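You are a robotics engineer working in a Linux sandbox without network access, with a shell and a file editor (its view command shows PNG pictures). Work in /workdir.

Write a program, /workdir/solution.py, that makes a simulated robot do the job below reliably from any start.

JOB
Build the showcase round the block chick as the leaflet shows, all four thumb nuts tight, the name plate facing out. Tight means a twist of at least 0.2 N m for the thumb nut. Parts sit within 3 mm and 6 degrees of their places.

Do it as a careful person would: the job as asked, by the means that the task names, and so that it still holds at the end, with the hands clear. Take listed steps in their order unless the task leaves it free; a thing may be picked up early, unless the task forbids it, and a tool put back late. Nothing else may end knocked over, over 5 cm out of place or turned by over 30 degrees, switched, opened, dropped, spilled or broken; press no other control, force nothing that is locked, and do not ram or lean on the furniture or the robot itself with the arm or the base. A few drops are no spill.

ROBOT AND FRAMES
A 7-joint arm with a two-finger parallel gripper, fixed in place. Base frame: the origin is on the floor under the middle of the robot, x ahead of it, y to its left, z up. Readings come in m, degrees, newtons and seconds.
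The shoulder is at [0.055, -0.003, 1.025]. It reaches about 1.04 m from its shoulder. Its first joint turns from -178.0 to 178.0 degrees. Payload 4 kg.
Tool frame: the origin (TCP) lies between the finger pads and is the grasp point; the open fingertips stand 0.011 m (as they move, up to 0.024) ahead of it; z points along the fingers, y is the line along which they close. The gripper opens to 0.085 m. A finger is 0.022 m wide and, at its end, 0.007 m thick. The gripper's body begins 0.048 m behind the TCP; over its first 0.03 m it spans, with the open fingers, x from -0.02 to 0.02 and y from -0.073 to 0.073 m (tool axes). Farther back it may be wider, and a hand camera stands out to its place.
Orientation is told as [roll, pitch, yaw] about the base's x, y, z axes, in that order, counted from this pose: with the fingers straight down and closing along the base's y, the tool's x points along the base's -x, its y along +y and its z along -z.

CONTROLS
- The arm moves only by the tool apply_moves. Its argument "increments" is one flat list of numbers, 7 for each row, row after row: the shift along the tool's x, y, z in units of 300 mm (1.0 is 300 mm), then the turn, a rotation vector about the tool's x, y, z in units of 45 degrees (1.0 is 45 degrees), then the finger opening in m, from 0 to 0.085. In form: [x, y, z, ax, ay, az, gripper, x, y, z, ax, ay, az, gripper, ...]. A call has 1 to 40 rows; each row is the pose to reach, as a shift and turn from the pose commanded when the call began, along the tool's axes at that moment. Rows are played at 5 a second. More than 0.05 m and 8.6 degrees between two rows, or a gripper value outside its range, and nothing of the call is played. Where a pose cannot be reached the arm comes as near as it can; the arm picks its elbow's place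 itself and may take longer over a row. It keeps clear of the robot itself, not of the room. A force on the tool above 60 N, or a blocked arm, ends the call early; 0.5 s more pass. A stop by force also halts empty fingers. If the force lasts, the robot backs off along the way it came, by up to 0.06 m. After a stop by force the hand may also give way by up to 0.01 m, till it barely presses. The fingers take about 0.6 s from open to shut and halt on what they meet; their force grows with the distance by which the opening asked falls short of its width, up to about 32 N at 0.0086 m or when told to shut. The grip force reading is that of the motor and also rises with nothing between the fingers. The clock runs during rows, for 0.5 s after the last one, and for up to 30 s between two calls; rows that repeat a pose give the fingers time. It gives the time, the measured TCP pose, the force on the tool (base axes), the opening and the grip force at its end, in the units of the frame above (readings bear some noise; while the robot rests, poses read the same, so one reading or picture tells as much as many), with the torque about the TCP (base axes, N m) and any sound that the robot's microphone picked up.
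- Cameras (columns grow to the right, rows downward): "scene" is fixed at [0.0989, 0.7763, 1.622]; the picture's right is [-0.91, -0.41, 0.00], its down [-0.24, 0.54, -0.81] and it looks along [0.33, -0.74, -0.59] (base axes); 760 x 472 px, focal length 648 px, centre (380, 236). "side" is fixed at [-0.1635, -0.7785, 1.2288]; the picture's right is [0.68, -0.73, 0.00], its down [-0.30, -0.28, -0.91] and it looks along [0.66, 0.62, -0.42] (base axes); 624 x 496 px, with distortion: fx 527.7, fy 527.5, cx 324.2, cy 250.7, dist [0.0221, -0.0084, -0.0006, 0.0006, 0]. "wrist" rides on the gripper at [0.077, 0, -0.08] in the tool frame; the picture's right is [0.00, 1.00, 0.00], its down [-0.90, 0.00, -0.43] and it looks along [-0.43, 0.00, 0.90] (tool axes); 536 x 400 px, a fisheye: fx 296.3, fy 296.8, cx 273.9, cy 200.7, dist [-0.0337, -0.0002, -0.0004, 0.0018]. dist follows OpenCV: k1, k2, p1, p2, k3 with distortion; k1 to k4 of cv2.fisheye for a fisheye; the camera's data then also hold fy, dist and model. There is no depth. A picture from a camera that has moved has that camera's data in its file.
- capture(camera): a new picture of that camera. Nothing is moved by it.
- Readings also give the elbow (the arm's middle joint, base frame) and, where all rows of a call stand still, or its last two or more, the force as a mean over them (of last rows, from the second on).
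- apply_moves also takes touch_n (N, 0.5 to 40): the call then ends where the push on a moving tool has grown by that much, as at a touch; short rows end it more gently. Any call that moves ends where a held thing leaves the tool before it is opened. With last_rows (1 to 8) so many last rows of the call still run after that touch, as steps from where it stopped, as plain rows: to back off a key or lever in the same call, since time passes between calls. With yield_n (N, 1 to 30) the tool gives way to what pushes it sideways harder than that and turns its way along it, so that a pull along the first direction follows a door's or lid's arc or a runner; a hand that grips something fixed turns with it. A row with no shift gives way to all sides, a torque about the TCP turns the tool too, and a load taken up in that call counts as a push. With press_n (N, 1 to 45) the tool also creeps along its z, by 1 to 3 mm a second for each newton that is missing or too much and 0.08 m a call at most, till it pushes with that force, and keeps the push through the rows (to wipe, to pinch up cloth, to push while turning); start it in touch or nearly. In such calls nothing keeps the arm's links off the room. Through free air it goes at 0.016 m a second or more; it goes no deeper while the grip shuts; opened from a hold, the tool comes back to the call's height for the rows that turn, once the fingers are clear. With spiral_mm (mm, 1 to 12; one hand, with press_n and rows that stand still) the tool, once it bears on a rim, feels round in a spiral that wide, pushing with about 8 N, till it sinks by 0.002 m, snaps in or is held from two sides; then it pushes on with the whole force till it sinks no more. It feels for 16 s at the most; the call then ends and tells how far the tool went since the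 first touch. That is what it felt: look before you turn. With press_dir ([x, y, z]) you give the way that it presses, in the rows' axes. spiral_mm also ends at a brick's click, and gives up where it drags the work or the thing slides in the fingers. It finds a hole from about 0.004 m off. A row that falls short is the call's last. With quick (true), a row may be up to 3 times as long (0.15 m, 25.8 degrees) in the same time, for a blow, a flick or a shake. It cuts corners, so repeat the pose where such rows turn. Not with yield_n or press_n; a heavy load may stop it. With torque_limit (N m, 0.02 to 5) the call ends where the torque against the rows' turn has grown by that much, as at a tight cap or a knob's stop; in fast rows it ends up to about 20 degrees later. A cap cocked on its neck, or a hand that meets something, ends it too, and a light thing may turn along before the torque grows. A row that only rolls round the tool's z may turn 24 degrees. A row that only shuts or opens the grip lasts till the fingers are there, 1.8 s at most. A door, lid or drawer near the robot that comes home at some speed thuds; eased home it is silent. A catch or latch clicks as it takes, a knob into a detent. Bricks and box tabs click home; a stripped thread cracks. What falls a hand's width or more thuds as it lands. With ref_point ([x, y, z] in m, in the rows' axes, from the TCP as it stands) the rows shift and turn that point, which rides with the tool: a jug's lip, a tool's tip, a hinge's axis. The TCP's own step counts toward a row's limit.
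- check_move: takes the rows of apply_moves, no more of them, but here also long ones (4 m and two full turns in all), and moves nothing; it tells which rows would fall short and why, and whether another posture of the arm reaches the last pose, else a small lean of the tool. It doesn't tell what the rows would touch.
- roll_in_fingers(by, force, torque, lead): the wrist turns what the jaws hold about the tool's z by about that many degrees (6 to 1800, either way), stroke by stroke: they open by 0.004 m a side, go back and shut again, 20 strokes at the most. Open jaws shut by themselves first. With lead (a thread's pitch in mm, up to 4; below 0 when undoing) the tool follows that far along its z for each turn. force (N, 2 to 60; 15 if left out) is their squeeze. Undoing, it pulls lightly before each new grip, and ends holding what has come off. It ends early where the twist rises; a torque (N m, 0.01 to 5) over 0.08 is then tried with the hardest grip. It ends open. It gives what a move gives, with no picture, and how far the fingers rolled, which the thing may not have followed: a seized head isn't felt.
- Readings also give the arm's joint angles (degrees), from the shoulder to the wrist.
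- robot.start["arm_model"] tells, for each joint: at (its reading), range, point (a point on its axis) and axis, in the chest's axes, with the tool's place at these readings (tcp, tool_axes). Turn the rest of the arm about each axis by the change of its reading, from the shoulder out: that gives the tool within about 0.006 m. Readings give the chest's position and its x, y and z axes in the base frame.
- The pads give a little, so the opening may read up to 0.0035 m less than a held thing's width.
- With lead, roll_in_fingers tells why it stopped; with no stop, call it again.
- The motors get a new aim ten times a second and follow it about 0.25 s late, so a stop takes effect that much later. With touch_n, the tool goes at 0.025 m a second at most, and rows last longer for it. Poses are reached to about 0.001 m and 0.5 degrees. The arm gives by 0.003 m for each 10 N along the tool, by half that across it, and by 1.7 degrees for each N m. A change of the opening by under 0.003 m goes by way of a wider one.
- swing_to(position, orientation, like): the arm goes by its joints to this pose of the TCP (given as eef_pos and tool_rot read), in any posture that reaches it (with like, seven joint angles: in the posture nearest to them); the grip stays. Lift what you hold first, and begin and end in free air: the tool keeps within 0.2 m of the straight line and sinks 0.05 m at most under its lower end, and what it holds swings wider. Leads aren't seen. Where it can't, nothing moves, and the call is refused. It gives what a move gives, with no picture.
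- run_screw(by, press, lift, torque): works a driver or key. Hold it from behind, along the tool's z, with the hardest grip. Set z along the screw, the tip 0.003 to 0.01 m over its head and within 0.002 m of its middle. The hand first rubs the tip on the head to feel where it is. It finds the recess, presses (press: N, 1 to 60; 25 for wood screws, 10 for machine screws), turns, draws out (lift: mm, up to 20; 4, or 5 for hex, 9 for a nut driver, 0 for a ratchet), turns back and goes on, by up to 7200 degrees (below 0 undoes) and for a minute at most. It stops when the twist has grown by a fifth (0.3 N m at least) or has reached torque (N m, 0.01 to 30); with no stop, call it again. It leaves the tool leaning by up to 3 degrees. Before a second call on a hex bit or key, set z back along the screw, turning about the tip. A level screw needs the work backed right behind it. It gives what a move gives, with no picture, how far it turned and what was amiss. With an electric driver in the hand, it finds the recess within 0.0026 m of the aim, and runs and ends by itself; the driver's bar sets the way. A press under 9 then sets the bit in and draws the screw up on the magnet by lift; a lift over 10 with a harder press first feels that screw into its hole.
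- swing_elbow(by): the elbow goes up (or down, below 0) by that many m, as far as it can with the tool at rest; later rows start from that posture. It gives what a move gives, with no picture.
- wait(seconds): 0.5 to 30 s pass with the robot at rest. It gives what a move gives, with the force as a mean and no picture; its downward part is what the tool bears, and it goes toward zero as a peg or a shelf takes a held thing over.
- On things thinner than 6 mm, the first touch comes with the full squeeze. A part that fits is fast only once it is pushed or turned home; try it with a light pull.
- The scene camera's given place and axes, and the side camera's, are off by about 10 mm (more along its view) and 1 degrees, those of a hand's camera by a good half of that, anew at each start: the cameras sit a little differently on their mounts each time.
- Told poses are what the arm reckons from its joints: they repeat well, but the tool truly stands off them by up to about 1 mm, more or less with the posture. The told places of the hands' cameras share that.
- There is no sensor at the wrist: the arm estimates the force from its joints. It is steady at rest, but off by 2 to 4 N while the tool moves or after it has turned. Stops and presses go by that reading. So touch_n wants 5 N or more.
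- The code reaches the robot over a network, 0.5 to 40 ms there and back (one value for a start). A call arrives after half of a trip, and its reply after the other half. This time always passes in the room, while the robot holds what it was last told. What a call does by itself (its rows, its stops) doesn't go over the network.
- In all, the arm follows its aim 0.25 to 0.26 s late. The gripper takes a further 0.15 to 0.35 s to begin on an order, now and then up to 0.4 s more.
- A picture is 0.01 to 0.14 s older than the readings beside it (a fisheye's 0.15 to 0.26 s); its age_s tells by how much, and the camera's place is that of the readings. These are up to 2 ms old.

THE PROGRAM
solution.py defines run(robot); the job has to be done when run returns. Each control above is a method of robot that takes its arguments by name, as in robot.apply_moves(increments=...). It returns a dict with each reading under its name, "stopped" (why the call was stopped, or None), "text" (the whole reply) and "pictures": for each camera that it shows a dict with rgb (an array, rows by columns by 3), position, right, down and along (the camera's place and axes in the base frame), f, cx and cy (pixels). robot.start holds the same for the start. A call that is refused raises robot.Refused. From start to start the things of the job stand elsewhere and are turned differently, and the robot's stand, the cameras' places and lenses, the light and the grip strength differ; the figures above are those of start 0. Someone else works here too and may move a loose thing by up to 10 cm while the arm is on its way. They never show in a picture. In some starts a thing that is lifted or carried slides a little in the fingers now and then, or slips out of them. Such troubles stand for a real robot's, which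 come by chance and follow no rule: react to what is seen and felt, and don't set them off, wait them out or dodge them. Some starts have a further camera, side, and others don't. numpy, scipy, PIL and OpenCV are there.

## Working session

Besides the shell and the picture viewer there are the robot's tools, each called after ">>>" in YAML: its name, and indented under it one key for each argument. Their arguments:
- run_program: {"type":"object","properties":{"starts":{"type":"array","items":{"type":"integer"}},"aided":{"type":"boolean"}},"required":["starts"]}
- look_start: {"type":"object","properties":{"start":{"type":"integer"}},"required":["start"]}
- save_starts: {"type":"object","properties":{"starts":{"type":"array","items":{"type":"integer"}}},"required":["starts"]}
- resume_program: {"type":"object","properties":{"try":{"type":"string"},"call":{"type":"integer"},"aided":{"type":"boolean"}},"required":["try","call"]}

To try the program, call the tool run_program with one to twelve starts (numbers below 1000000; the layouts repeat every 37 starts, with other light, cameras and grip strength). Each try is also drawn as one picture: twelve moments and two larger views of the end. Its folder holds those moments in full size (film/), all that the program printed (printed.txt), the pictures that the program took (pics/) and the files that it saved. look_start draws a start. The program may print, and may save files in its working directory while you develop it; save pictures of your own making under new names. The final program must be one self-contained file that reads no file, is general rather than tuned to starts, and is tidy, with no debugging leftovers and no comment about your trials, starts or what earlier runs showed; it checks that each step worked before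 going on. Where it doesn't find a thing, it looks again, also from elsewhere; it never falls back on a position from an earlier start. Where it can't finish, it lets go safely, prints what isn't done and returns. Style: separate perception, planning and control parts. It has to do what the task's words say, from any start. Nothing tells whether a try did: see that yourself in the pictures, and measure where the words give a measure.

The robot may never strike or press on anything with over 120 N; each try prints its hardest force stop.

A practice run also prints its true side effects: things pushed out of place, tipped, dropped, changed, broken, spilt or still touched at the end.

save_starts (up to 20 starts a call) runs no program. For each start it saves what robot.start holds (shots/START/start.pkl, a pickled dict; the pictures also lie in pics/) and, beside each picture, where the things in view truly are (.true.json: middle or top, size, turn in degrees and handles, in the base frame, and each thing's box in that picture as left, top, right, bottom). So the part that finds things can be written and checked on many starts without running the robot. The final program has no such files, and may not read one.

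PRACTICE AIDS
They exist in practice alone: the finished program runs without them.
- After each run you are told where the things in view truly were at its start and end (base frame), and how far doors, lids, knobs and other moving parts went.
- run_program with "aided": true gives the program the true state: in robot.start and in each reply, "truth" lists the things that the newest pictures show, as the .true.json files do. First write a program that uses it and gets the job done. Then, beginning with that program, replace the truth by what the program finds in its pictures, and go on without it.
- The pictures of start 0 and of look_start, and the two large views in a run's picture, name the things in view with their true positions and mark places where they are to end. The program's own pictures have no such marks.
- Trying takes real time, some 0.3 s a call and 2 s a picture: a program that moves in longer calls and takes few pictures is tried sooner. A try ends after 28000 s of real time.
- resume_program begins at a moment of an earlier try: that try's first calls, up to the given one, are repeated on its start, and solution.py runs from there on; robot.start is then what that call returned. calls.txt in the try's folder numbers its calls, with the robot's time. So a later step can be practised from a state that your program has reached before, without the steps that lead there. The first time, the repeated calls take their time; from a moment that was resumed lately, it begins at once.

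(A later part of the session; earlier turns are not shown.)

```bash
cd /workdir; cat runs/019_start66/log.txt | cut -c1-200; for s in 41 61; do echo == $s; awk '/MOUNT nut/{f=1} f' runs/019_start$s/log.txt | cut -c1-215 | head -42; done
```

```text
   4.3 c2 REFUSED apply_moves -5.037020918038043 is not a number from -5 to 5
   4.3 c2 PRINT Stopped: -5.037020918038043 is not a number from -5 to 5.
   5.9 c3 PRINT Not in place or not tight: bearing, turntable, chick, post, post, post, post, pane, pane, pane, pane, lid, nut, nut, nut, nut, name plate.
   5.9 c3 END real 8
== 41
 389.4 c234 MOUNT nut cpu 35 real 765
 389.4 c234 GRASP nut lean 0 at [-0.   0.  26.4] open 44
 393.2 c236   v73 confirm nut True q0.91/32 d [ 0.6  0.2 -0. ] ERR[-0.8  0.5  0.9]
 398.3 c239    held 26.5 g20.9
 403.6 c241   v74 hand nut q1.00/32 n1 tool d[ 0.9 -0.1 -0.1] r[-0.1 -0.  -0. ] ERR[-0.2 -0.   1.4]
 403.6 c241   v74 confirm base True q0.94/82 d [ 0.8  1.1 -0. ] ERR[-0.7  1.4  0.9] dy-0.2
 403.6 c241   v74 sight rod tip q0.81/16 [-0.2 -0.3 -0. ] 
 405.1 c243    > apply 7 {'touch': 6} [580.6 281.  908. ] [  0.    0.2 -11.1] F [ 2.9 -1.9  0.6] Tz 0.04 o26.5 g21.2 J [ -3  65   2  70 139] e1.32 row 7: touch; the commanded pose now lies on the row's line,  
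 407.1 c243    sink to -2.0: 0.0
 407.1 c243    lower True nut 
 407.1 c243 SCREW [580.6 281.  908. ] y-11.1 t179.8 [579.4 281.1 882. ] y63.9 t0.0
 407.1 c244    > apply 22 {} [579.4 281.4 907.7] [  -0.1    0.2 -177. ] F [0.5 3.9 0.2] Tz 0.09 o26.5 g21.2 J [ 35  67 -26  74  -8] e1.31   
 412.0 c245    > apply 14 {} [580.1 281.7 907.2] [-0.1  0.4 72.8] F [ 2.4 -2.1  5.1] Tz 0.02 o26.5 g21.1 J [  59   66  -44   81 -109] e1.27   
 419.2 c248   v75 confirm base True q0.88/197 d [-0.8 -1.6  0. ] ERR[-1.6 -0.2  0.9] dy0.0
 419.2 c248   v75 sight nut q0.97/31 [-0.1 -0.1  0. ] ERR[-1.3 -0.1  1.9]
 419.2 c248 SCREW [579.3 282.9 966.1] y73.2 t179.6 [578.7 280.9 881.9] y139.0 t0.0
 419.2 c249    > apply 21 {} [578.7 281.7 948.7] [  -0.2    0.  -122.8] F [ 0.6 -1.6  2.4] Tz -0.01 o38.7 g0.1 J [ 25  62 -17  78  40] e1.33   
 424.1 c250    > apply 17 {} [578.7 281.5 923.1] [  0.    0.  -13.5] F [ 1.5 -2.5  2.6] Tz -0.26 o38.7 g0.1 J [  0  64   0  72 138] e1.33   
 428.0 c251    > apply 4 {'touch': 8} [577.9 281.5 907.5] [  0.    0.  -13.5] F [ 1.1 -1.6  1.1] Tz 0.0 o38.7 g0.1 J [  0  66   0  70 138] e1.32   
 429.3 c252    > apply 1 {} [578.9 281.5 908.8] [  0.1  -0.2 -13.5] F [ 1.2 -0.8  2.6] Tz 0.02 o26.7 g12.0 J [  0  66   0  70 138] e1.33   
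 431.2 c253    > apply 12 {} [579.5 281.1 908.2] [-0.1  0.  70.4] F [ 1.6  3.4 -2. ] Tz 0.24 o26.7 g12.2 J [  70   67  -53   86 -106] e1.24   
 436.1 c254    > apply 15 {} [578.3 281.4 907.1] [  0.3   0.1 -13.5] F [ 0.5  1.  -1.2] Tz 0.09 o26.7 g12.2 J [-66  64  52  84 108] e1.24   
 443.0 c255    > apply 12 {} [579.4 280.4 906.7] [ 0.   0.  70.2] F [ 3.6 -2.5 -0.5] Tz 0.21 o26.7 g12.3 J [  66   67  -50   84 -108] e1.25   
 447.5 c256    > apply 15 {} [578.8 281.4 906.1] [ -0.1   0.2 -13.7] F [ 1.   0.4 -0.5] Tz 0.17 o26.7 g14.2 J [-68  64  54  86 107] e1.24   
 453.6 c257    > apply 12 {} [579.3 280.2 905.9] [ 0.  -0.3 70.2] F [ 2.9 -2.3 -0.4] Tz -0.15 o26.7 g14.0 J [  61   68  -46   82 -109] e1.26   
 458.1 c258    > apply 15 {} [578.4 281.3 905.7] [  0.1   0.2 -13.6] F [ 0.4 -0.1  2. ] Tz -0.09 o26.7 g14.0 J [-64  64  51  84 108] e1.25   
 465.3 c259    > apply 12 {} [579.2 280.1 905. ] [-0.1 -0.2 70.1] F [ 1.9 -1.8 -2.5] Tz -0.04 o26.5 g13.4 J [  61   68  -46   82 -109] e1.26   
 469.9 c260    > apply 15 {} [578.5 281.4 904.7] [  0.2   0.  -13.7] F [-1.7  0.4 -1.2] Tz -0.16 o26.7 g12.8 J [-64  65  51  83 108] e1.25   
 477.7 c261    > apply 12 {} [579.2 280.4 904.1] [-0.1 -0.1 70.3] F [ 2.  -3.6 -1.7] Tz 0.1 o26.5 g11.9 J [  61   68  -46   82 -109] e1.26   
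 482.2 c262    > apply 15 {} [578.8 281.3 904.2] [  0.1   0.2 -13.4] F [-0.1  0.6 -1.9] Tz 0.02 o26.7 g15.9 J [-64  64  51  83 108] e1.25   
 489.0 c263    > apply 12 {} [578.9 280.4 903.5] [ 0.  -0.2 70. ] F [ 3.7 -4.1  1. ] Tz 0.1 o26.5 g12.1 J [  61   68  -47   82 -109] e1.26   
 493.6 c264    > roll_ 0 {'by': 360} [579.3 281.  903.5] [ 0.2 -0.3 69.6] F [ 1.2 -1.6  1.7] Tz 0.17 o40.8 g0.1 J [  33   67  -25   73 -122] e1.31   360.0
 536.5 c265    > roll_ 0 {'by': 360} [579.3 281.3 904. ] [-0.3 -0.6 69.9] F [-0.6  0.1  0.8] Tz 0.04 o40.8 g0.0 J [  27   68  -20   71 -125] e1.32   360.0
 574.7 c266    > roll_ 0 {'by': 360} [579.5 281.8 904.3] [-0.7 -0.6 69.8] F [ 2.7 -1.4  1.3] Tz 0.11 o40.8 g0.1 J [  26   68  -20   70 -126] e1.32   360.0
 613.5 c267    > roll_ 0 {'by': 360} [579.6 281.8 904.7] [-0.4 -1.  70.2] F [-1.  -0.2  0.4] Tz 0.16 o40.0 g0.0 J [  26   68  -20   70 -125] e1.32   360.0
 651.5 c268    > roll_ 0 {'by': 360} [579.4 281.1 905. ] [-0.7 -0.6 70. ] F [ 0.4 -0.3 -0.3] Tz 0.27 o40.8 g0.0 J [  26   68  -20   70 -126] e1.32   360.0
 690.5 c269    > roll_ 0 {'by': 360} [579.7 280.8 905.2] [  0.3   0.8 -83.1] F [ 1.1 -0.9  0.9] Tz 0.06 o40.8 g0.1 J [-23  66  17  70  58] e1.32 the twist at the wrist rose to the torque asked for  292.0
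 753.0 c270    > roll_ 0 {'by': 60} [579.3 280.8 905. ] [  -0.4    0.6 -143.2] F [ 2.2 -0.1  2.1] Tz 0.18 o40.5 g0.2 J [-9 66  6 69  5] e1.32   60.0
 760.8 c271    > roll_ 0 {'by': 360} [580.1 281.2 905.1] [ 0.7 -0.3 37.1] F [ 1.  -1.6  2.1] Tz 0.18 o41.3 g0.0 J [  34   67  -26   73 -154] e1.31   360.0
 789.0 c271    tight False
 789.0 c272    > apply 1 {} [580.1 281.2 905.1] [ 0.7 -0.3 37.1] F [ 1.1 -1.   1.8] Tz 0.19 o38.5 g0.0 J [  34   67  -26   73 -154] e1.31   
 790.3 c273    > apply 4 {} [580.1 280.2 965.4] [ 0.7 -0.3 37.1] F [ 1.2 -0.3  1.4] Tz 0.21 o38.5 g0.0 J [  34   60  -24   82 -156] e1.32   
== 61
 513.3 c287 MOUNT nut cpu 91 real 1001
 513.3 c287 RELOCATE nut
 513.3 c287 GRASP nut lean 0 at [-0.  -7.  26.4] open 44
 517.8 c289   v93 confirm nut True q0.56/32 d [-0.4  0.9  0. ] ERR[-0.8  2.2 -2.6] TILT29
 522.4 c292    held 26.7 g21.5
 522.4 c292 SET DOWN
 526.4 c294   v94 hand nut best q0.37 n1 NONE
 526.4 c294    hover [485.7 140.9 749.4] y-45.0 t0.0 tool tilt 0 J [ 18  35   1 105  -1  40  28]
 530.1 c295    sink to -1.5: 0.2
 532.8 c297 GRASP nut lean 0 at [-0.   0.  26.4] open 44
 535.5 c299   v95 confirm nut True q1.00/32 d [ 2.1  2.1 -0. ] ERR[-1.2  1.   0.4]
 540.5 c302    held 26.7 g21.7
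 540.5 c303    > apply 26 {} [526.2 263.3 946.2] [ -0.3   0.1 -55. ] F [1.3 0.  0.3] Tz 0.08 o0.0 g18.0 J [-18  75  11  70  87] e1.36 row 19: the held thing left the tool; the commanded pose is   
 544.8 c303 PRINT nut: it slipped out of the fingers; trying again
 544.8 c303 SEARCH nut [497.5 173.  792. ] y-28.7 t0.1
 550.2 c309 FOUND False nut [562.  231.5 749.4] y-45.0 t0.0 ERR[-2.   0.5  0.4] TILT180
 550.2 c309 MOUNT nut cpu 92 real 1069
 550.2 c309 GRASP nut lean 0 at [-0.   0.  26.4] open 44
 552.8 c311   v99 confirm nut True q1.00/32 d [ 0.4 -0.2  0. ] ERR[-1.6  0.3  0.4] TILT180
 557.9 c314    held 27.1 g21.6
 563.5 c316   v100 hand nut q0.86/35 n1 tool d[1.6 0.2 0.4] r[ 0.1  0.  -0. ] ERR[-2.2  0.5 -0.3] TILT178
 563.5 c316   v100 confirm base True q0.75/77 d [ 0.3 -0.8  0. ] ERR[-1.1 -0.5  0.4] dy0.1
 563.5 c316   v100 sight rod tip q1.00/17 [-3.3 -0.6 -0. ] 
 566.7 c318    sink to -2.0: 1.4
 566.7 c318    lower False nut 
 566.7 c318 SCREW [528.6 364.2 909.2] y1.0 t179.7 [527.  364.3 882.9] y76.0 t0.3
 566.7 c319    > apply 4 {} [528.8 365.4 909.1] [-0.1 -0.1 21. ] F [0.4 0.3 4.2] Tz 0.04 o27.1 g21.7 J [-34  63  26  74 147] e1.30   
 570.6 c322   v101 hand nut q0.94/34 n1 tool d[-0.4  0.1  0.2] r[ 0.1  0.  -0. ] ERR[-2.2 -0.1 -1. ] TILT178
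 570.6 c322   v101 confirm base True q0.74/72 d [-0.7  0.2  0. ] ERR[-1.8 -0.3  0.4] dy0.2
 570.6 c322   v101 sight rod tip q0.88/17 [ 1.4 -0.4  0. ] 
 574.1 c324    sink to -2.0: 1.4
 574.1 c324    lower False nut 
 574.1 c324 SCREW [532.5 364.6 909.4] y1.1 t179.6 [531.2 364.9 882.8] y76.1 t0.3
 574.1 c325    > apply 4 {} [532.6 365.6 909.1] [ 0.3  0.  21.2] F [1.7 1.9 3.9] Tz 0.02 o27.1 g21.9 J [-35  62  27  75 148] e1.30   
 578.0 c328   v102 hand nut q1.00/34 n1 tool d[ 0.3 -0.1  0.4] r[ 0.2  0.  -0. ] ERR[-2.1  0.6 -1.4] TILT178
 578.0 c328   v102 confirm base True q0.64/78 d [ 0.8 -0.8  0. ] ERR[-1.  -1.1  0.4] dy0.2
 578.0 c328   v102 sight rod tip q0.82/17 [ 0.9 -1.1 -0. ] 
 579.5 c330    > apply 6 {'touch': 6} [532.9 364.6 909.3] [ 0.1 -0.3  1.3] F [ 1.5 -1.3  2.4] Tz 0.06 o27.1 g22.2 J [-31  63  24  74 129] e1.30 row 6: touch; the commanded pose now lies on the row's line,  
 581.5 c330    sink to -2.0: 0.9
 581.5 c330    lower True nut probe in tool [-0.3  1.1  0. ]
 581.5 c330 SCREW [532.9 364.6 909.3] y1.3 t179.7 [531.3 364.8 882.4] y76.3 t0.1
 581.5 c331    > apply 22 {} [529.9 363.7 909.4] [   0.5   -0.1 -164.6] F [-0.2 -2.6  0.7] Tz -0.18 o27.1 g21.5 J [  7  64  -5  71 -19] e1.32   
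```

```bash
cd /workdir; echo == 48; awk '/MOUNT nut/{f=1} f' runs/019_start48/log.txt | grep -v "> apply" | cut -c1-190 | head -70; grep "survey nut" runs/019_start48/log.txt
```

```text
== 48
 422.6 c252 MOUNT nut cpu 37 real 774
 422.6 c252 RELOCATE nut
 422.6 c252 GRASP nut lean 0 at [-0.  -7.  26.4] open 44
 426.9 c254   v79 confirm nut True q0.88/32 d [ 0.3 -0.6  0. ] ERR[ 0.4 -0.7 -0.1] TILT33
 431.8 c257    held 26.8 g20.7
 431.8 c257 SET DOWN
 435.8 c259   v80 hand nut best q0.29 n1 NONE
 435.8 c259    hover [430.4 217.5 749. ] y-45.1 t0.0 tool tilt 0 J [ 30  33   1 109  -1  38  16]
 439.5 c260    sink to -1.5: -0.0
 442.0 c262 GRASP nut lean 0 at [-0.   0.  26.4] open 44
 444.8 c264   v81 confirm nut True q1.00/32 d [3.1 2.2 0. ] ERR[-0.5 -1.2  0. ]
 449.7 c267    held 26.8 g20.7
 455.8 c269   v82 hand nut q0.94/32 n1 tool d[0.7 0.2 0. ] r[-0.  0.  0.] ERR[ 0.1 -0.3 -0.2]
 455.8 c269   v82 confirm base True q0.78/187 d [ 0.7 -0.2  0. ] ERR[ 0.6 -0.2  0.1] dy0.2
 455.8 c269   v82 sight rod tip q0.88/17 [-0.6 -0.6 -0. ] 
 459.2 c271    sink to -2.0: -0.1
 459.2 c271    lower True nut 
 459.2 c271 SCREW [399.9 505.1 907.4] y16.2 t179.8 [398.9 505.1 881. ] y91.2 t0.2
 470.6 c276   v83 confirm base True q0.78/114 d [-0.3 -0.4 -0. ] ERR[ 0.4 -0.6  0.1] dy0.2
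 470.6 c276   v83 sight nut q0.97/32 [-0.9 -0.3 -0. ] ERR[-0.6 -1.6  1.1]
 470.6 c276 SCREW [399.5 506.1 963.6] y100.4 t179.6 [398.4 504.4 881.1] y-43.8 t0.0
 544.2 c292    > roll_ 0 {'by': 360} [399.4 504.6 902.1] [  0.3  -0.2 155.2] F [ 0.4 -1.8 -2.5] Tz 0.19 o40.8 g0.1 J [ 32  61 -25  76 -66] e1.29 it turns too hard, or the strokes slip, at ab
 587.1 c293    > roll_ 0 {'by': 360} [399.1 504.7 902.8] [  -0.1   -0.5 -163.6] F [-0.6 -1.2 -1.5] Tz 0.12 o40.8 g0.1 J [ 15  61 -12  73 -32] e1.31 the twist at the wrist rose to the torque 
 616.5 c294    > roll_ 0 {'by': 60} [398.8 504.8 903. ] [  0.2  -0.3 136.3] F [ 0.9 -0.9 -1.2] Tz 0.07 o40.0 g0.0 J [ 20  61 -16  74 -90] e1.30   60.0
 624.7 c295    > roll_ 0 {'by': 360} [399.  504.6 902.5] [  0.2  -0.6 136.6] F [ 0.8 -0.7 -1. ] Tz 0.17 o41.2 g0.0 J [ 13  61 -11  73 -93] e1.31   360.0
 662.6 c296    > roll_ 0 {'by': 360} [399.2 504.4 902.5] [ -0.1   0.1 -82.8] F [ 0.5  0.  -1.3] Tz 0.26 o40.8 g0.0 J [-19  60  15  73  32] e1.30 the twist at the wrist rose to the torque ask
 706.7 c297    > roll_ 0 {'by': 60} [399.2 504.6 902.5] [  -0.3   -0.2 -142.7] F [ 0.6 -0.9 -2.1] Tz 0.2 o40.4 g0.0 J [ -6  61   4  72 -21] e1.31   60.0
 714.3 c298    > roll_ 0 {'by': 360} [399.  504.4 903. ] [  -0.6   -0.1 -142.2] F [-0.1 -0.3 -0.9] Tz 0.11 o41.2 g0.1 J [ -7  61   5  72 -21] e1.31   360.0
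 750.3 c299    > roll_ 0 {'by': 360} [399.6 505.1 903.9] [  -0.2   -0.1 -141. ] F [ 1.  -0.8 -1.5] Tz 0.2 o41.2 g0.0 J [ -8  60   6  72 -20] e1.31 it turns too hard, or the strokes slip, at 
 789.5 c299    tight False
 792.1 c301 MOUNT nut cpu 38 real 1771
 792.1 c301 GRASP nut lean 0 at [-0.   0.  26.4] open 44
 795.3 c303   v84 confirm nut True q0.81/31 d [ 0.9  0.4 -0. ] ERR[-0.  -0.7  0. ]
 800.0 c306    held 26.8 g20.0
 802.6 c307 PRINT nut: it slipped out of the fingers; trying again
 802.6 c307 SEARCH nut [109.8 370.7 783.9] y-45.0 t0.1
 829.9 c333 FOUND False nut [525.4 534.8 762.8] y-42.1 t24.2 
 829.9 c333 MOUNT nut cpu 39 real 1824
 829.9 c333 RELOCATE nut
 829.9 c333 GRASP nut lean 20 at [ 0.9  1.5 28.8] open 44
 838.2 c335   v98 confirm nut False q0.17/35 d [-3.6 -4.7  0. ] 
 845.7 c340 PRINT nut: the fingers didn't shut on it; trying again
 845.7 c340 SEARCH nut [525.4 534.8 762.8] y-42.1 t24.2
 873.8 c366 FOUND False nut [651.7 464.1 755.4] y-39.9 t30.0 
 873.8 c366 MOUNT nut cpu 45 real 1886
 873.8 c366 RELOCATE nut
 873.8 c366 GRASP nut lean 40 at [ -0.  -16.9  28. ] open 44
 880.0 c368   v112 confirm nut False q0.19/32 d [ 4.1 -1.8  0. ] 
 887.8 c373 PRINT nut: the fingers didn't shut on it; trying again
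 887.8 c373 SEARCH nut [651.7 464.1 755.4] y-39.9 t30.0
 916.2 c399 FOUND False nut [115.3 510.1 759.5] y-49.9 t66.3 
 916.2 c399 MOUNT nut cpu 48 real 1946
 916.2 c399 RELOCATE nut
 916.2 c399 GRASP nut lean 0 at [-0.   0.  26.4] open 44
 919.1 c401   v126 confirm nut False q0.35/26 d [-0.5  1.4  0. ] 
 926.7 c406 PRINT nut: the fingers didn't shut on it; trying again
 926.7 c406 SEARCH nut [115.3 510.1 759.5] y-49.9 t66.3
 933.0 c412 FOUND False nut [116.1 483.6 745.9] y30.6 t89.6 
 933.0 c412 MOUNT nut cpu 49 real 1971
 933.0 c412 RELOCATE nut
 933.0 c412 GRASP nut lean 0 at [ 0.  -0.  26.4] open 44
 937.8 c414   v130 confirm nut True q0.68/19 d [-3.4  2.  -0. ] 
 945.5 c419 PRINT nut: the fingers didn't shut on it; trying again
 945.5 c419 SEARCH nut [112.7 485.7 745.9] y30.1 t89.6
 974.6 c445 FOUND False nut [540.4 554.  743.3] y-49.8 t50.1 
 974.6 c445 MOUNT nut cpu 50 real 2034
 974.6 c445 RELOCATE nut
 974.6 c445 GRASP nut lean 20 at [ -0.  -12.3  28.8] open 44
 981.6 c447   v144 confirm nut False q0.28/29 d [-11.    5.4   0. ] 
 988.6 c452 PRINT nut: the fingers didn't shut on it; trying again
  21.9 c20   survey nut [314.9 190.8 743.5] y-45.5 t22.9 q0.92 ERR[ 0.2 -0.2 -0.1] TILT33
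  21.9 c20   survey nut [527.9 273.  749. ] y-45.1 t0.0 q0.97 
  21.9 c20   survey nut [108.1 369.9 740. ] y-45.1 t0.0 q0.90 ERR[-0.9 -1.1  0. ]
  21.9 c20   survey nut [280.4 423.3 749. ] y-45.1 t0.0 q0.96 
```

```bash
cd /workdir; wc -l src/*.py; ls runs | tail -30; cat src/50_control.py
```

```text
    94 src/10_geometry.py
   261 src/20_models.py
   405 src/30_perception.py
   264 src/35_scene.py
   396 src/40_planning.py
   153 src/50_control.py
   445 src/60_job.py
  2018 total
016_start2
016_start3
016_start4
016_start5
016_start7
016_start8
017_start37
017_start7
018_start1
018_start10
018_start12
018_start16
018_start17
018_start18
018_start19
018_start21
018_start6
018_start9
019_start38
019_start39
019_start41
019_start42
019_start48
019_start51
019_start52
019_start57
019_start61
019_start62
019_start66
019_start70


# ======================================================================== control

SWING_HEIGHT = 0.13  # over the usual height of travel, as the hand strays in a swing


class Setback(Exception):
    """A step went wrong in a way that another try may mend."""


class Slip(Setback):
    """The part has left the fingers."""


class OutOfReach(Setback):
    """The arm doesn't get to a pose."""


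class Arm:
    """The robot's controls in terms of poses. It knows the part that it holds, and notices when that is gone."""

    def __init__(self, robot):
        self.robot, self.grip = robot, WIDEST
        self.part, self.held_width = None, 0
        self.in_hand = self.taken_as = np.eye(4)  # the part's pose in the tool frame, now and when it was taken
        self.take(robot.start)

    def take(self, reply, aim=None):
        self.reply, self.opening = reply, reply["opening"]
        self.tool = pose(reply["eef_pos"], Rotation.from_euler("xyz", reply["tool_rot"], degrees=True).as_matrix()) @ DOWN
        arrived = aim is not None and not reply["stopped"] and distance(aim, self.tool) < 2.5 * MM
        self.command = blend(aim, self.tool, 0.5) if arrived else self.tool
        if self.part:
            before, self.part.pose = self.part.pose, self.tool @ self.in_hand
            if self.opening < max(self.held_width - 3 * MM, self.held_width / 2):
                self.part.pose = blend(before, self.part.pose, 0.25)
                self.let_be()
                raise Slip("it slipped out of the fingers")

    @property
    def load(self):
        return load_of(self.part.shape, inverse(self.in_hand)) if self.part else NOTHING

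    @property
    def roll(self):
        roll, joint = roll_of(self.tool), self.reply["joint angles"][6]
        return roll - 360 * np.sign(roll) if abs(roll) > 120 and roll * joint < 0 else roll

    def send(self, rows, aim, **options):
        """Plays rows of a shift, a turn and an opening; False if something stopped them."""
        increments = [float(value) for shift, turn, grip in rows for value in (*np.divide(shift, 0.3), *np.divide(turn, 45), grip)]
        self.take(self.robot.apply_moves(increments=increments, **options), aim)
        return not self.reply["stopped"]

    def play(self, poses, **options):
        """Goes through the poses; False if something stopped it."""
        poses = [place for start, goal in zip([self.command, *poses], poses) for place in steps(start, goal, 0.049, 8.5)]
        while poses:
            turns = [turn_between(self.command, place) for place in poses[:40]]
            count = next((k for k, turn in enumerate(turns) if k and np.linalg.norm(turn) > 170), len(turns))
            rows = [(carry(inverse(self.command), place[:3, 3]), turn, self.grip) for place, turn in zip(poses[:count], turns)]
            if not self.send(rows, poses[count - 1], **options):
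                return False
            poses = poses[count:]
        return True

    def line(self, start, goal, length):
        foot = foot_of(self.load)
        return [reaching(place, foot) for place in steps(start, goal, length, 4)]

    def move(self, goal, length=0.02):
        """A short straight move through free air."""
        rows = self.line(self.command, goal, length)
        if not self.play(rows + rows[-1:]):
            raise Setback("the hand was stopped")

    def feel(self, goal, length, force):
        """A straight move that ends at a touch; False if it did."""
        return self.play(self.line(self.command, goal, length), touch_n=force)

    def travel(self, room, goal, grip=None):
        """Goes over everything to the goal, first drawing a held part gently up."""
        self.grip = self.grip if grip is None else grip
        start, rows = self.command, []
        if self.part and room.over(start, self.load)[2, 3] > start[2, 3] + 0.03:
            rows = self.line(start, raised(start, 0.03), 0.01)
            start = rows[-1]
        if not self.play(rows + room.route(start, self.roll, goal, self.load) + [goal]):
            raise Setback("the hand was stopped on its way")
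        wrist_flipped = abs(self.reply["joint angles"][4]) > 110 and tilt_of(goal @ DOWN) < 35
        if wrist_flipped or not self.is_at(goal):
            self.swing(room, goal)
        if not self.is_at(goal):
            raise OutOfReach("the arm doesn't get there")

    def is_at(self, goal):
        return distance(self.tool, goal) < 5 * MM and np.linalg.norm(turn_between(self.tool, goal)) < 3

    def swing(self, room, goal):
        """Goes to a goal by way of the arm's usual posture, if there is a way."""
        start, over = (reaching(raised(room.over(tool, self.load), SWING_HEIGHT), foot_of(self.load)) for tool in (self.tool, goal))
        self.move(start)
        angles = Rotation.from_matrix((over @ DOWN)[:3, :3]).as_euler("xyz", degrees=True)
        usual = [float(azimuth_of(over)), 30, 0, 90, 0, 60, float(np.clip(roll_of(over), -170, 170))]
        with suppress(self.robot.Refused):
            self.take(self.robot.swing_to(position=over[:3, 3].tolist(), orientation=angles.tolist(), like=usual))
            self.move(room.over(goal, self.load))
            self.move(goal)

        self.grip = opening
        self.send([((0, 0, 0), (0, 0, 0), opening)], self.command)

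    def spin(self, angle, sink=0.0, regrip=None, **options):
        """Rolls about the tool's own axis; with regrip, the fingers open that wide for it, and then shut again."""
        count = int(np.ceil(abs(angle) / 23))
        rows = [((0, 0, sink), (0, 0, angle * k / count), regrip or self.grip) for k in range(count + 1)]
        if regrip:
            rows = [((0, 0, 0), (0, 0, 0), regrip), *rows, (*rows[-1][:2], self.grip)]
        return self.send(rows if sink or regrip else rows[1:], backed(self.command, -sink) @ about("z", angle), **options)

    def seek(self):
        """Presses the held part down while feeling round for the opening."""
        self.send([((0, 0, 0), (0, 0, 0), self.grip)] * 2, None, press_n=9, spiral_mm=3, press_dir=(-self.command[2, :3]).tolist())

    def hold(self, part, in_hand):
        self.part, self.in_hand, self.held_width = part, in_hand, min(self.opening, GRIPS[part.shape].width)
        self.taken_as, part.pose, part.held, part.fallen = in_hand, self.tool @ in_hand, True, False

    def look_at_load(self, view):
        """Notes how the picture shows the held part to sit; False if it can't be made out."""
        place = see_in_hand(self.part, view, self.tool)
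        if place is not None:
            self.part.pose, self.in_hand = place, inverse(self.tool) @ place
        return place is not None

    def load_has_turned(self, view, others):
        place = see_in_hand(self.part, view, self.tool, others)
        return place is not None and np.linalg.norm(turn_between(self.part.pose, place)[:2]) > 4

    def let_be(self):
        if self.part:
            self.part.held, self.part = False, None

    def release(self, opening):
        """Opens, and draws the fingers back."""
        self.let_be()
        self.set_grip(opening)
        self.move(backed(self.command, STAND_OFF))

    def look(self, camera):
        return View(self.robot.capture(camera="wrist")["pictures"]["wrist"], camera, self.opening)
```

```bash
cd /workdir; cat src/60_job.py
```

```text
# ======================================================================== the job

# Where the camera looks in the tray's frame (m), the hand's heading against the tray, and its lean.
SURVEY = [(-0.24, 0, 0, 15), (0.08, -0.03, 0, -15), (0.3, 0, -10, 10), (0.3, -0.04, -90, 15), (0.1, -0.04, -90, 15),
          (-0.1, -0.04, -90, 10), (-0.3, -0.04, -90, 15), (-0.28, 0, -160, 5), (-0.04, 0, -180, -15), (0.2, 0, -180, 20)]
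# Where a part that stands on the rim of its seat is tried next (mm).
PROBES = [(0, 0), (0, 0), (1.1, 0), (0, 1.1), (-1.1, 0), (0, -1.1), (1.3, 1.3), (-1.3, -1.3), (-1.3, 1.3), (1.3, -1.3)]
RACK_PROBES = [0, 0.8, -0.8, 1.6, -1.6, 2.4, -2.4]
TRIES = 8
THREAD_PITCH = 1.0 * MM
FREE_TURN = 1950  # how far a nut surely runs before it meets the lid
STROKE = 276
JAMMED, TIGHT = 0.9, 0.35  # N m
NUT_TRAVEL = 5.5 * MM


class Unfinished(Exception):
    """The job can't go on."""


class Builder:
    def __init__(self, robot):
        self.robot, self.arm = robot, Arm(robot)
        self.scene = Scene(rough_tray(robot.start["pictures"]["scene"]))
        self.planned, self.done = [], []
        self.lost, self.just_found, self.setbacks = [], None, 0

    def room(self, but=None):
        return Room(self.scene, self.scene.without(but))

    def spots(self, part):
        return spot_targets(Room(self.scene, self.scene.without(part) + self.planned), part)

    def look(self):
        return self.arm.look(self.scene.camera)

    # ---------------------------------------------------------------- finding things

    def view_from(self, target, heading, lean, height):
        arm, room = self.arm, self.room()
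        with suppress(OutOfReach):
            arm.travel(room, room.over(viewpoint(target, heading, lean, height), arm.load), None if arm.part else WIDEST)
        return self.look()

    def views_round(self, target, height):
        heading, turn = yaw_of(self.arm.tool), -np.sign(self.arm.roll + 0.1)
        return (self.view_from(target, heading + turn * angle, lean, height) for angle, lean in ((0, 20), (45, -5), (90, 10)))

    def tour(self, shift=0.0):
        tray = self.scene.tray.pose
        stations = [(carry(tray, (u + shift, v + shift, 0)), yaw_of(tray) + heading, lean, 0.31) for u, v, heading, lean in SURVEY]
        ends = [abs(roll_of(viewpoint(*stations[k])) - self.arm.roll) for k in (0, -1)]
        return [self.view_from(*station) for station in stations[::1 if ends[0] < ends[1] else -1]]

    def survey(self):
        scene = self.scene
        for shift in (0, 0.03, -0.03):
            views = self.tour(shift)
            if not scene.calibrated:
                scene.calibrate(views)
            if scene.calibrated:
                first_sight = not scene.parts
                scene.take_stock(views)
                if first_sight:
                    scene.recalibrate(views)
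                if not scene.missing():
                    return scene.add_holders()
        raise Unfinished("not found: " + ", ".join(shape.name for shape in scene.missing()))

    def search(self, part):
        """Finds a part anew: round the place where it was last seen, then all over the tray."""
        scene = self.scene
        views = list(self.views_round(np.array([*part.position[:2], scene.tray.position[2]]), 0.33 if part.riders else 0.27))
        for shift in (0, 0.03, None):
            if scene.find_again(part, views):
                break
            if shift is None:
                raise Unfinished(f"the {part.shape.name} can't be found")
            views = views[:3] + self.tour(shift)
        if part.fallen:
            scene.find_again(part, views + list(self.views_round(part.middle, 0.22)))
        self.just_found = part

    def seen_in(self, seat, shape):
        """The pose at which pictures show a part in its seat: from where the hand is, else from other sides."""
        scene, base_seen = self.scene, False
        for last in (False, True):
            for view in chain([self.look()], self.views_round(carry(scene.base.pose, seat.local[:3, 3]), 0.24)):
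                base_seen |= scene.confirm(scene.base, view)
                place = scene.sight(shape, seat.local, view)
                if place is not None:
                    return place
            if base_seen or last:
                raise Setback("it isn't in its place")
            self.search(scene.base)

    # ---------------------------------------------------------------- taking and leaving a part

    def grasp(self, part, grasp, opening, settled=None):
        """Brings the fingers round the part, where a last picture shows it, and shuts them on it.

        settled: the grasp once the part has come round to the pads, if they meet it askew.
        """
        arm, scene, width = self.arm, self.scene, GRIPS[part.shape].width
        if grasp is None:
            raise Setback("there is no room to grasp it")
        arm.travel(self.room(), stand_off(footing(scene, part) @ grasp), opening)
        view = self.look()
        if not scene.confirm(part, view) and part is not self.just_found:
            raise Setback("it isn't where it was")
        if part.shape is PLATE and lettering(part, view) < 0.08:
            scene.plate_back = -scene.plate_back
            raise Setback("its lettering isn't on this side")
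        self.just_found, goal = None, footing(scene, part) @ grasp
        arm.move(backed(goal, STAND_OFF - 0.015))
        if not any(arm.feel(goal, 0.005, 8) or distance(arm.tool, goal) < 1.5 * MM for _ in range(2)):
            arm.move(backed(arm.command, STAND_OFF))
            raise Setback("something is in the fingers' way")
        arm.set_grip(0.0)
        if not max(width - 4 * MM, width / 2) < arm.opening < (opening if part.fallen else width + 3 * MM):
            arm.release(opening)
            raise Setback("the fingers didn't shut on it")
        miss = inverse(arm.tool) @ goal
        miss = pose(miss[:3, 3] * (1, 0, 1)) @ about("y", turn_between(arm.tool, goal)[1])
        part.home = part.home if part.fallen else part.pose
        arm.hold(part, miss @ inverse(grasp if settled is None else settled))

    def placing(self, part, targets):
        return best_placing(self.room(part), GRIPS[part.shape], inverse(self.arm.in_hand), targets, self.arm.roll)

    def hover(self, targets):
        """Carries the held part over the best of the targets, and gives the pose at which it is to be left."""
        arm, part = self.arm, self.arm.part
        _, number, turn = self.placing(part, targets)
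        place = part.home if turn is None else targets[number][0] @ turn
        for _ in range(3):
            arm.travel(self.room(part), raised(place, 0.045) @ inverse(arm.in_hand))
            before = part.pose
            if not arm.look_at_load(self.look()) or mismatch(part.shape, before, part.pose) < 6 * MM:
                break
        return place

    def set_down(self, targets=None):
        """Leaves the held part on a free spot; a pane, the lid and the name plate where they came from."""
        arm, part = self.arm, self.arm.part
        place = self.hover([] if part.shape in (PANE, LID, PLATE) else targets or self.spots(part))
        rack = HOLDERS[part.shape].height if part.shape in (PANE, PLATE) else np.inf
        for probe in RACK_PROBES:
            if self.sink(place @ pose((0, probe * MM, 0)), -1.5 * MM, 3 * MM, 6, 4 * MM) < 0.6 * rack:
                arm.release(GRIPS[part.shape].released)
                part.pose, part.fallen = place, tilt_of(place) > 45
                return
            arm.move(raised(arm.command, 0.012))
        raise Setback("it doesn't go into the rack")

    def regrip(self, pane, target):
        """Stands the held pane on the mat, where slack fingers keep it upright, and takes it anew by the middle of its top."""
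        arm, slack = self.arm, GRIPS[PANE].width + 5 * MM
        place = self.hover(self.spots(pane))
        spare = carry(place @ inverse(arm.in_hand), hand_corners(0, 0))[..., 2].min() - place[2, 3] - 3 * MM
        self.sink(place, -np.clip(spare, 1.5 * MM, 0.045), 3 * MM, 12, -np.inf)
        for _ in range(3):
            pane.pose = place
            grasp = best_grasp(self.room(pane), pane, target, arm.roll)[1]
            if grasp is None:
                raise Setback("there is no room to grasp it")
            if (place @ grasp)[:3, 1] @ arm.tool[:3, 1] < 0:
                grasp = about("z", 180) @ grasp
            arm.let_be()
            arm.set_grip(slack)
            arrived = arm.play(way_to_top(place, arm.command, place @ grasp) + [place @ grasp])
            arm.set_grip(0.0)
            if not arrived or arm.opening < GRIPS[PANE].width / 2:
                arm.release(GRIPS[PANE].released)
                raise Setback("it got out from between the fingers")
            arm.hold(pane, inverse(arm.tool) @ place)
            before, place = place, see_between_fingers(pane, self.look(), self.scene.without(pane))
            arm.hold(pane, inverse(arm.tool) @ place)
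            if distance(before, place) < 5 * MM:
                break

    def pick_up(self, part):
        """Pinches a fallen post or pane where the fingers can get at it, and lifts it gently.

        Gives the places that it can be taken to: upright ones, or for a post that can't be stood up at once, lying ones.
        """
        arm, ways = self.arm, [(self.spots(part), steepest) for steepest in (60, STEEPEST)]
        if part.shape is POST:
            ways.insert(2 if part.pinches else 1, (lying_targets(self.room(part), part), 120))
        for targets, steepest in ways:
            plan = best_pinch(self.scene, part, targets, steepest)
            if plan:
                break
        else:
            raise Setback("it lies where the fingers can't get at it")
        part.pose, before, after, opening = plan
        part.pinches.append(part.pose @ before)
        inward = (part.middle - (part.pose @ before)[:3, 3]) * (1, 1, 0)
        self.grasp(part, before, opening, after)
        askew = np.linalg.norm(turn_between(before, after))
        arm.move(shifted(arm.command, 0.07 * UP + inward / np.linalg.norm(inward) * askew * 0.5 * MM), 0.007)
        return targets

    def relocate(self, part):
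        self.grasp(part, *best_grasp(self.room(part), part, self.spots(part), self.arm.roll)[1:])
        self.set_down()

    def fetch(self, part, seat):
        """Takes the part for its seat. A fallen one is first stood up, a small one that lies awkwardly moved to a free spot."""
        scene = self.scene
        target = [(scene.base.pose @ seat.local, seat.depth + 5 * MM)]
        for _ in range(4):
            if part.fallen:
                targets = self.pick_up(part)
                if part.shape is not PANE:
                    self.set_down(targets)
                    continue
            if part.held:
                return self.regrip(part, target)
            cost, grasp, opening = best_grasp(self.room(part), part, target, self.arm.roll, plain=part.shape is NUT)
            steady = tilt_of(part.pose) < 4 and not scene.on_rim(part)
            if part.shape not in (NUT, BEARING, CHICK) or (steady and cost < 6):
                return self.grasp(part, grasp, opening)
            self.relocate(part)
        raise Setback("there is no room to grasp it")

    # ---------------------------------------------------------------- putting a part in

    def aim(self, part, seat, turn):
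        """Looks at the held part and at its seat from close by, and gives the seat's pose."""
        arm, scene, room = self.arm, self.scene, self.room(part)
        tool = raised(scene.base.pose @ seat.local @ turn, seat.depth + 0.04) @ inverse(arm.in_hand)
        if part.shape is not PLATE:
            tool = room.over(shifted(tool, carry(about("z", yaw_of(tool)), (0.03, 0, 0))), arm.load)
        arm.travel(room, tool)
        view = self.look()
        if not arm.look_at_load(view) and self.setbacks < 2:
            raise Setback("it can't be made out in the fingers")
        slid = distance(arm.in_hand, arm.taken_as) > (2.5 if part.shape is NUT else 12) * MM
        if slid or np.linalg.norm(turn_between(arm.in_hand, arm.taken_as)) > 8:
            raise Setback("it has slid in the fingers")
        place = scene.locate(seat, view)
        if place is None:
            self.lost.append(scene.base)
            raise Setback("its seat isn't where it was")
        return place @ turn

    def sink(self, place, level, step, force, enough):
        """Lowers the held part towards a pose, to a level over it; gives the height that it reached.

        After a touch it pushes again, till it is down far enough or that gains nothing.
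        """
        arm, part, up = self.arm, self.arm.part, place[:3, 2] if tilt_of(place) < 45 else UP

        def height():
            return (part.position - place[:3, 3]) @ up

        for push in range(6):
            before = height()
            levels = np.linspace(before, level, 2 + int(abs(before - level) / step))[1:]
            rows = [reaching(shifted(place, each * up) @ inverse(arm.in_hand), foot_of(arm.load)) for each in levels]
            if arm.play(rows, touch_n=force) or height() < enough or (push and before - height() < MM):
                break
        return height()

    def lower(self, part, place, depth):
        """Lowers the held part into its seat; False if it stands on something or is turned in the fingers by that."""
        arm, home = self.arm, 30 * MM if part.shape in (POST, PANE) else min(8 * MM, 0.55 * depth)

        def turned():
            return part.shape in (POST, PANE, LID) and arm.load_has_turned(self.look(), self.scene.without(part))

        if part.shape in (POST, PANE):
            if self.sink(place, depth - 7 * MM, 2 * MM, 6, depth - 5 * MM) > depth - 4 * MM or turned():
                return False
            self.sink(place, -2 * MM, 4 * MM, 10, 3 * MM)
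        elif self.sink(place, -2 * MM, 2 * MM, 6 if part.shape in (NUT, LID) else 8, min(2 * MM, home)) > home and part.shape is PLATE:
            arm.seek()
        return part.position[2] - place[2, 3] < home and not turned()

    def insert(self, part, seat):
        """Puts the held part into its seat, trying round about where it doesn't go in at once."""
        arm = self.arm
        turn = self.placing(part, [(self.scene.base.pose @ seat.local, seat.depth + 5 * MM)])[2]
        if turn is None:
            raise Setback("it can't be put in as it is held")
        for probe in PROBES:
            place = self.aim(part, seat, turn) @ pose((*np.multiply(probe, MM), 0))
            margin = 26 * MM if part.shape is PANE else 8 * MM
            entry = reaching(place @ pose((seat.depth + margin) * UP) @ inverse(arm.in_hand), foot_of(arm.load))
            arm.travel(self.room(part), entry)
            if self.lower(part, place, seat.depth):
                return
            if part.shape is NUT:
                self.turn_nut(part, -20, 0)  # frees a thread that has caught
            arm.move(reaching(raised(arm.command, entry[2, 3] - arm.command[2, 3]), foot_of(arm.load)), 0.01)
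        raise Setback("it doesn't go in")

    # ---------------------------------------------------------------- the nuts

    def turn_nut(self, nut, angle, press):
        """Turns the held nut clockwise about its own axis, pressed down a little."""
        start = self.arm.command
        self.arm.play([raised(swung(start, -each, nut.position), -press - THREAD_PITCH * each / 360)
                       for each in np.linspace(0, angle, int(abs(angle) / 8) + 2)], torque_limit=JAMMED)

    def run_down(self, place, turned):
        """Spins the nut down its rod with a light grip, in long strokes."""
        arm, grip = self.arm, GRIPS[NUT]
        tool = raised(place, -THREAD_PITCH * turned / 360) @ grip.grasp(0, 3.5 * MM, 0, 0)
        tool = swung(tool, STROKE / 2 - roll_of(tool), place[:3, 3])
        arm.travel(self.room(), reaching(raised(tool, 0.015), np.zeros(3)), grip.released)
        if not arm.feel(tool, 0.005, 8) and distance(arm.tool, tool) > 2 * MM:
            raise Setback("something is in the fingers' way")
        arm.set_grip(grip.width - 5 * MM)
        while True:
            if abs(arm.opening - grip.width) > 3 * MM:
                raise Unfinished("a nut isn't on its rod")
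            stroke = min(STROKE, FREE_TURN - turned)
            free = arm.spin(stroke, torque_limit=JAMMED)
            turned += stroke
            stroke = min(STROKE, FREE_TURN - turned)
            if not free or stroke < 90:
                return
            arm.spin(-stroke, THREAD_PITCH * stroke / 360, regrip=grip.width + 8 * MM)

    def tighten(self):
        """Turns the nut between the fingers till it has stopped them twice in a row."""
        arm, stops = self.arm, 0
        for _ in range(8):
            arm.take(self.robot.roll_in_fingers(by=60 if stops else 360, force=15, torque=TIGHT, lead=THREAD_PITCH / MM))
            stops = stops + 1 if "twist" in (arm.reply["stopped"] or "") else 0
            if stops == 2:
                return True
        return False

    def screw(self, seat, place, turned):
        try:
            self.run_down(place, turned)
            if self.tighten():
                self.done.append(seat)
        finally:
            self.arm.release(GRIPS[NUT].released)

    # ---------------------------------------------------------------- the steps

    def persist(self, part, action):
        """Tries an action on a part till it works. After a setback it sets down what it can, and looks for what is lost."""
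        for self.setbacks in range(TRIES):
            try:
                if self.arm.part and self.arm.part.shape is not PANE:
                    self.set_down()
                while self.lost:
                    if not self.lost[-1].held:
                        self.search(self.lost[-1])
                    self.lost.pop()
                return action()
            except (Setback, self.robot.Refused) as setback:
                print(f"{part.shape.name}: {setback}; trying again")
                if part in self.scene.parts and part not in self.lost:
                    self.lost.insert(0, part)
        raise Unfinished(f"the {part.shape.name} went wrong {TRIES} times")

    def make_room(self):
        """Slides the base to where all of the job is in reach, after moving small parts that would be in the way."""
        scene = self.scene
        place, in_the_way = best_base_place(scene)
        case = finished_case(place)
        for nut in scene.all(NUT):
            room = Room(scene, [scene.tray, *scene.holders, *scene.all(PLATE), *case])
            later = 0 if nut in in_the_way else best_grasp(room, nut, spot_targets(room, nut), 0)[0]
            if later > 5 and best_grasp(self.room(nut), nut, self.spots(nut), 0)[0] < later - 2:
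                in_the_way.append(nut)
        self.planned = case[:1]
        for part in in_the_way:
            self.persist(part, lambda: self.relocate(part))
        self.planned, origin = [], scene.base.pose
        if distance(place, origin) > 5 * MM:
            self.persist(scene.base, lambda: self.slide_base(origin, place))

    def slide_base(self, origin, place):
        """Slides the base by its pin, unless it is no longer where the move was planned from."""
        base, arm, grip = self.scene.base, self.arm, GRIPS[BASE]
        if distance(base.pose, origin) > 5 * MM:
            return
        room, grasps = self.room(base), [grip.grasp(heading, *grip.styles[0][2:]) for heading in grip.headings]
        costs = [room.cost(base.pose @ grasp, 0.03, grip.width, NOTHING) + abs(roll_of(base.pose @ grasp) - arm.roll) / 300
                 for grasp in grasps]
        self.grasp(base, grasps[np.argmin(costs)], 0.03)
        arm.feel(shifted(arm.command, (place[:3, 3] - base.position) * (1, 1, 0)), 0.004, 20)
        arm.release(0.04)
        self.search(base)

    def mount(self, part, seat):
        """Takes a part to its seat, leaves it there, and sees that it is in."""
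        arm, scene, turned = self.arm, self.scene, 0
        self.fetch(part, seat)
        try:
            self.insert(part, seat)
            if part.shape is NUT:
                turned = np.clip(arm.roll + STROKE / 2, 120, STROKE)
                self.turn_nut(part, turned, MM)
        except Slip:
            if np.linalg.norm((scene.base.pose @ seat.local)[:2, 3] - part.position[:2]) > 0.04:
                raise
        arm.release(GRIPS[part.shape].released)
        place = self.seen_in(seat, part.shape)
        scene.parts.remove(part)
        scene.base.riders.append((part.shape, raised(seat.local, -NUT_TRAVEL if part.shape is NUT else 0)))
        return place, turned

    def build(self):
        self.survey()
        self.make_room()
        for shape, seats in LEAFLET:
            for seat in sorted(seats, key=lambda seat: -np.linalg.norm(carry(self.scene.base.pose, seat.local[:3, 3]) - SHOULDER)):
                part = min(self.scene.all(shape), key=lambda part: np.linalg.norm(part.position - SHOULDER))
                place, turned = self.persist(part, lambda: self.mount(part, seat))
                if shape is NUT:
                    self.persist(part, lambda: self.screw(seat, place, turned))
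                else:
                    self.done.append(seat)

    def withdraw(self):
        """Sets a part that is still held down, and takes the hand clear of the work."""
        arm = self.arm
        if arm.part:
            self.set_down()
        arm.move(reaching(raised(self.room().over(arm.command), 0.06), np.zeros(3)))


def run(robot):
    builder = Builder(robot)
    try:
        builder.build()
    except (Unfinished, Setback, robot.Refused) as trouble:
        print(f"Stopped: {trouble}.")
    try:
        builder.withdraw()
    except (Setback, robot.Refused) as trouble:
        print(f"The hand couldn't withdraw: {trouble}.")
    undone = [shape.name for shape, seats in LEAFLET for seat in seats if seat not in builder.done]
    print(f"Not in place or not tight: {', '.join(undone)}." if undone else "The showcase is built.")
```

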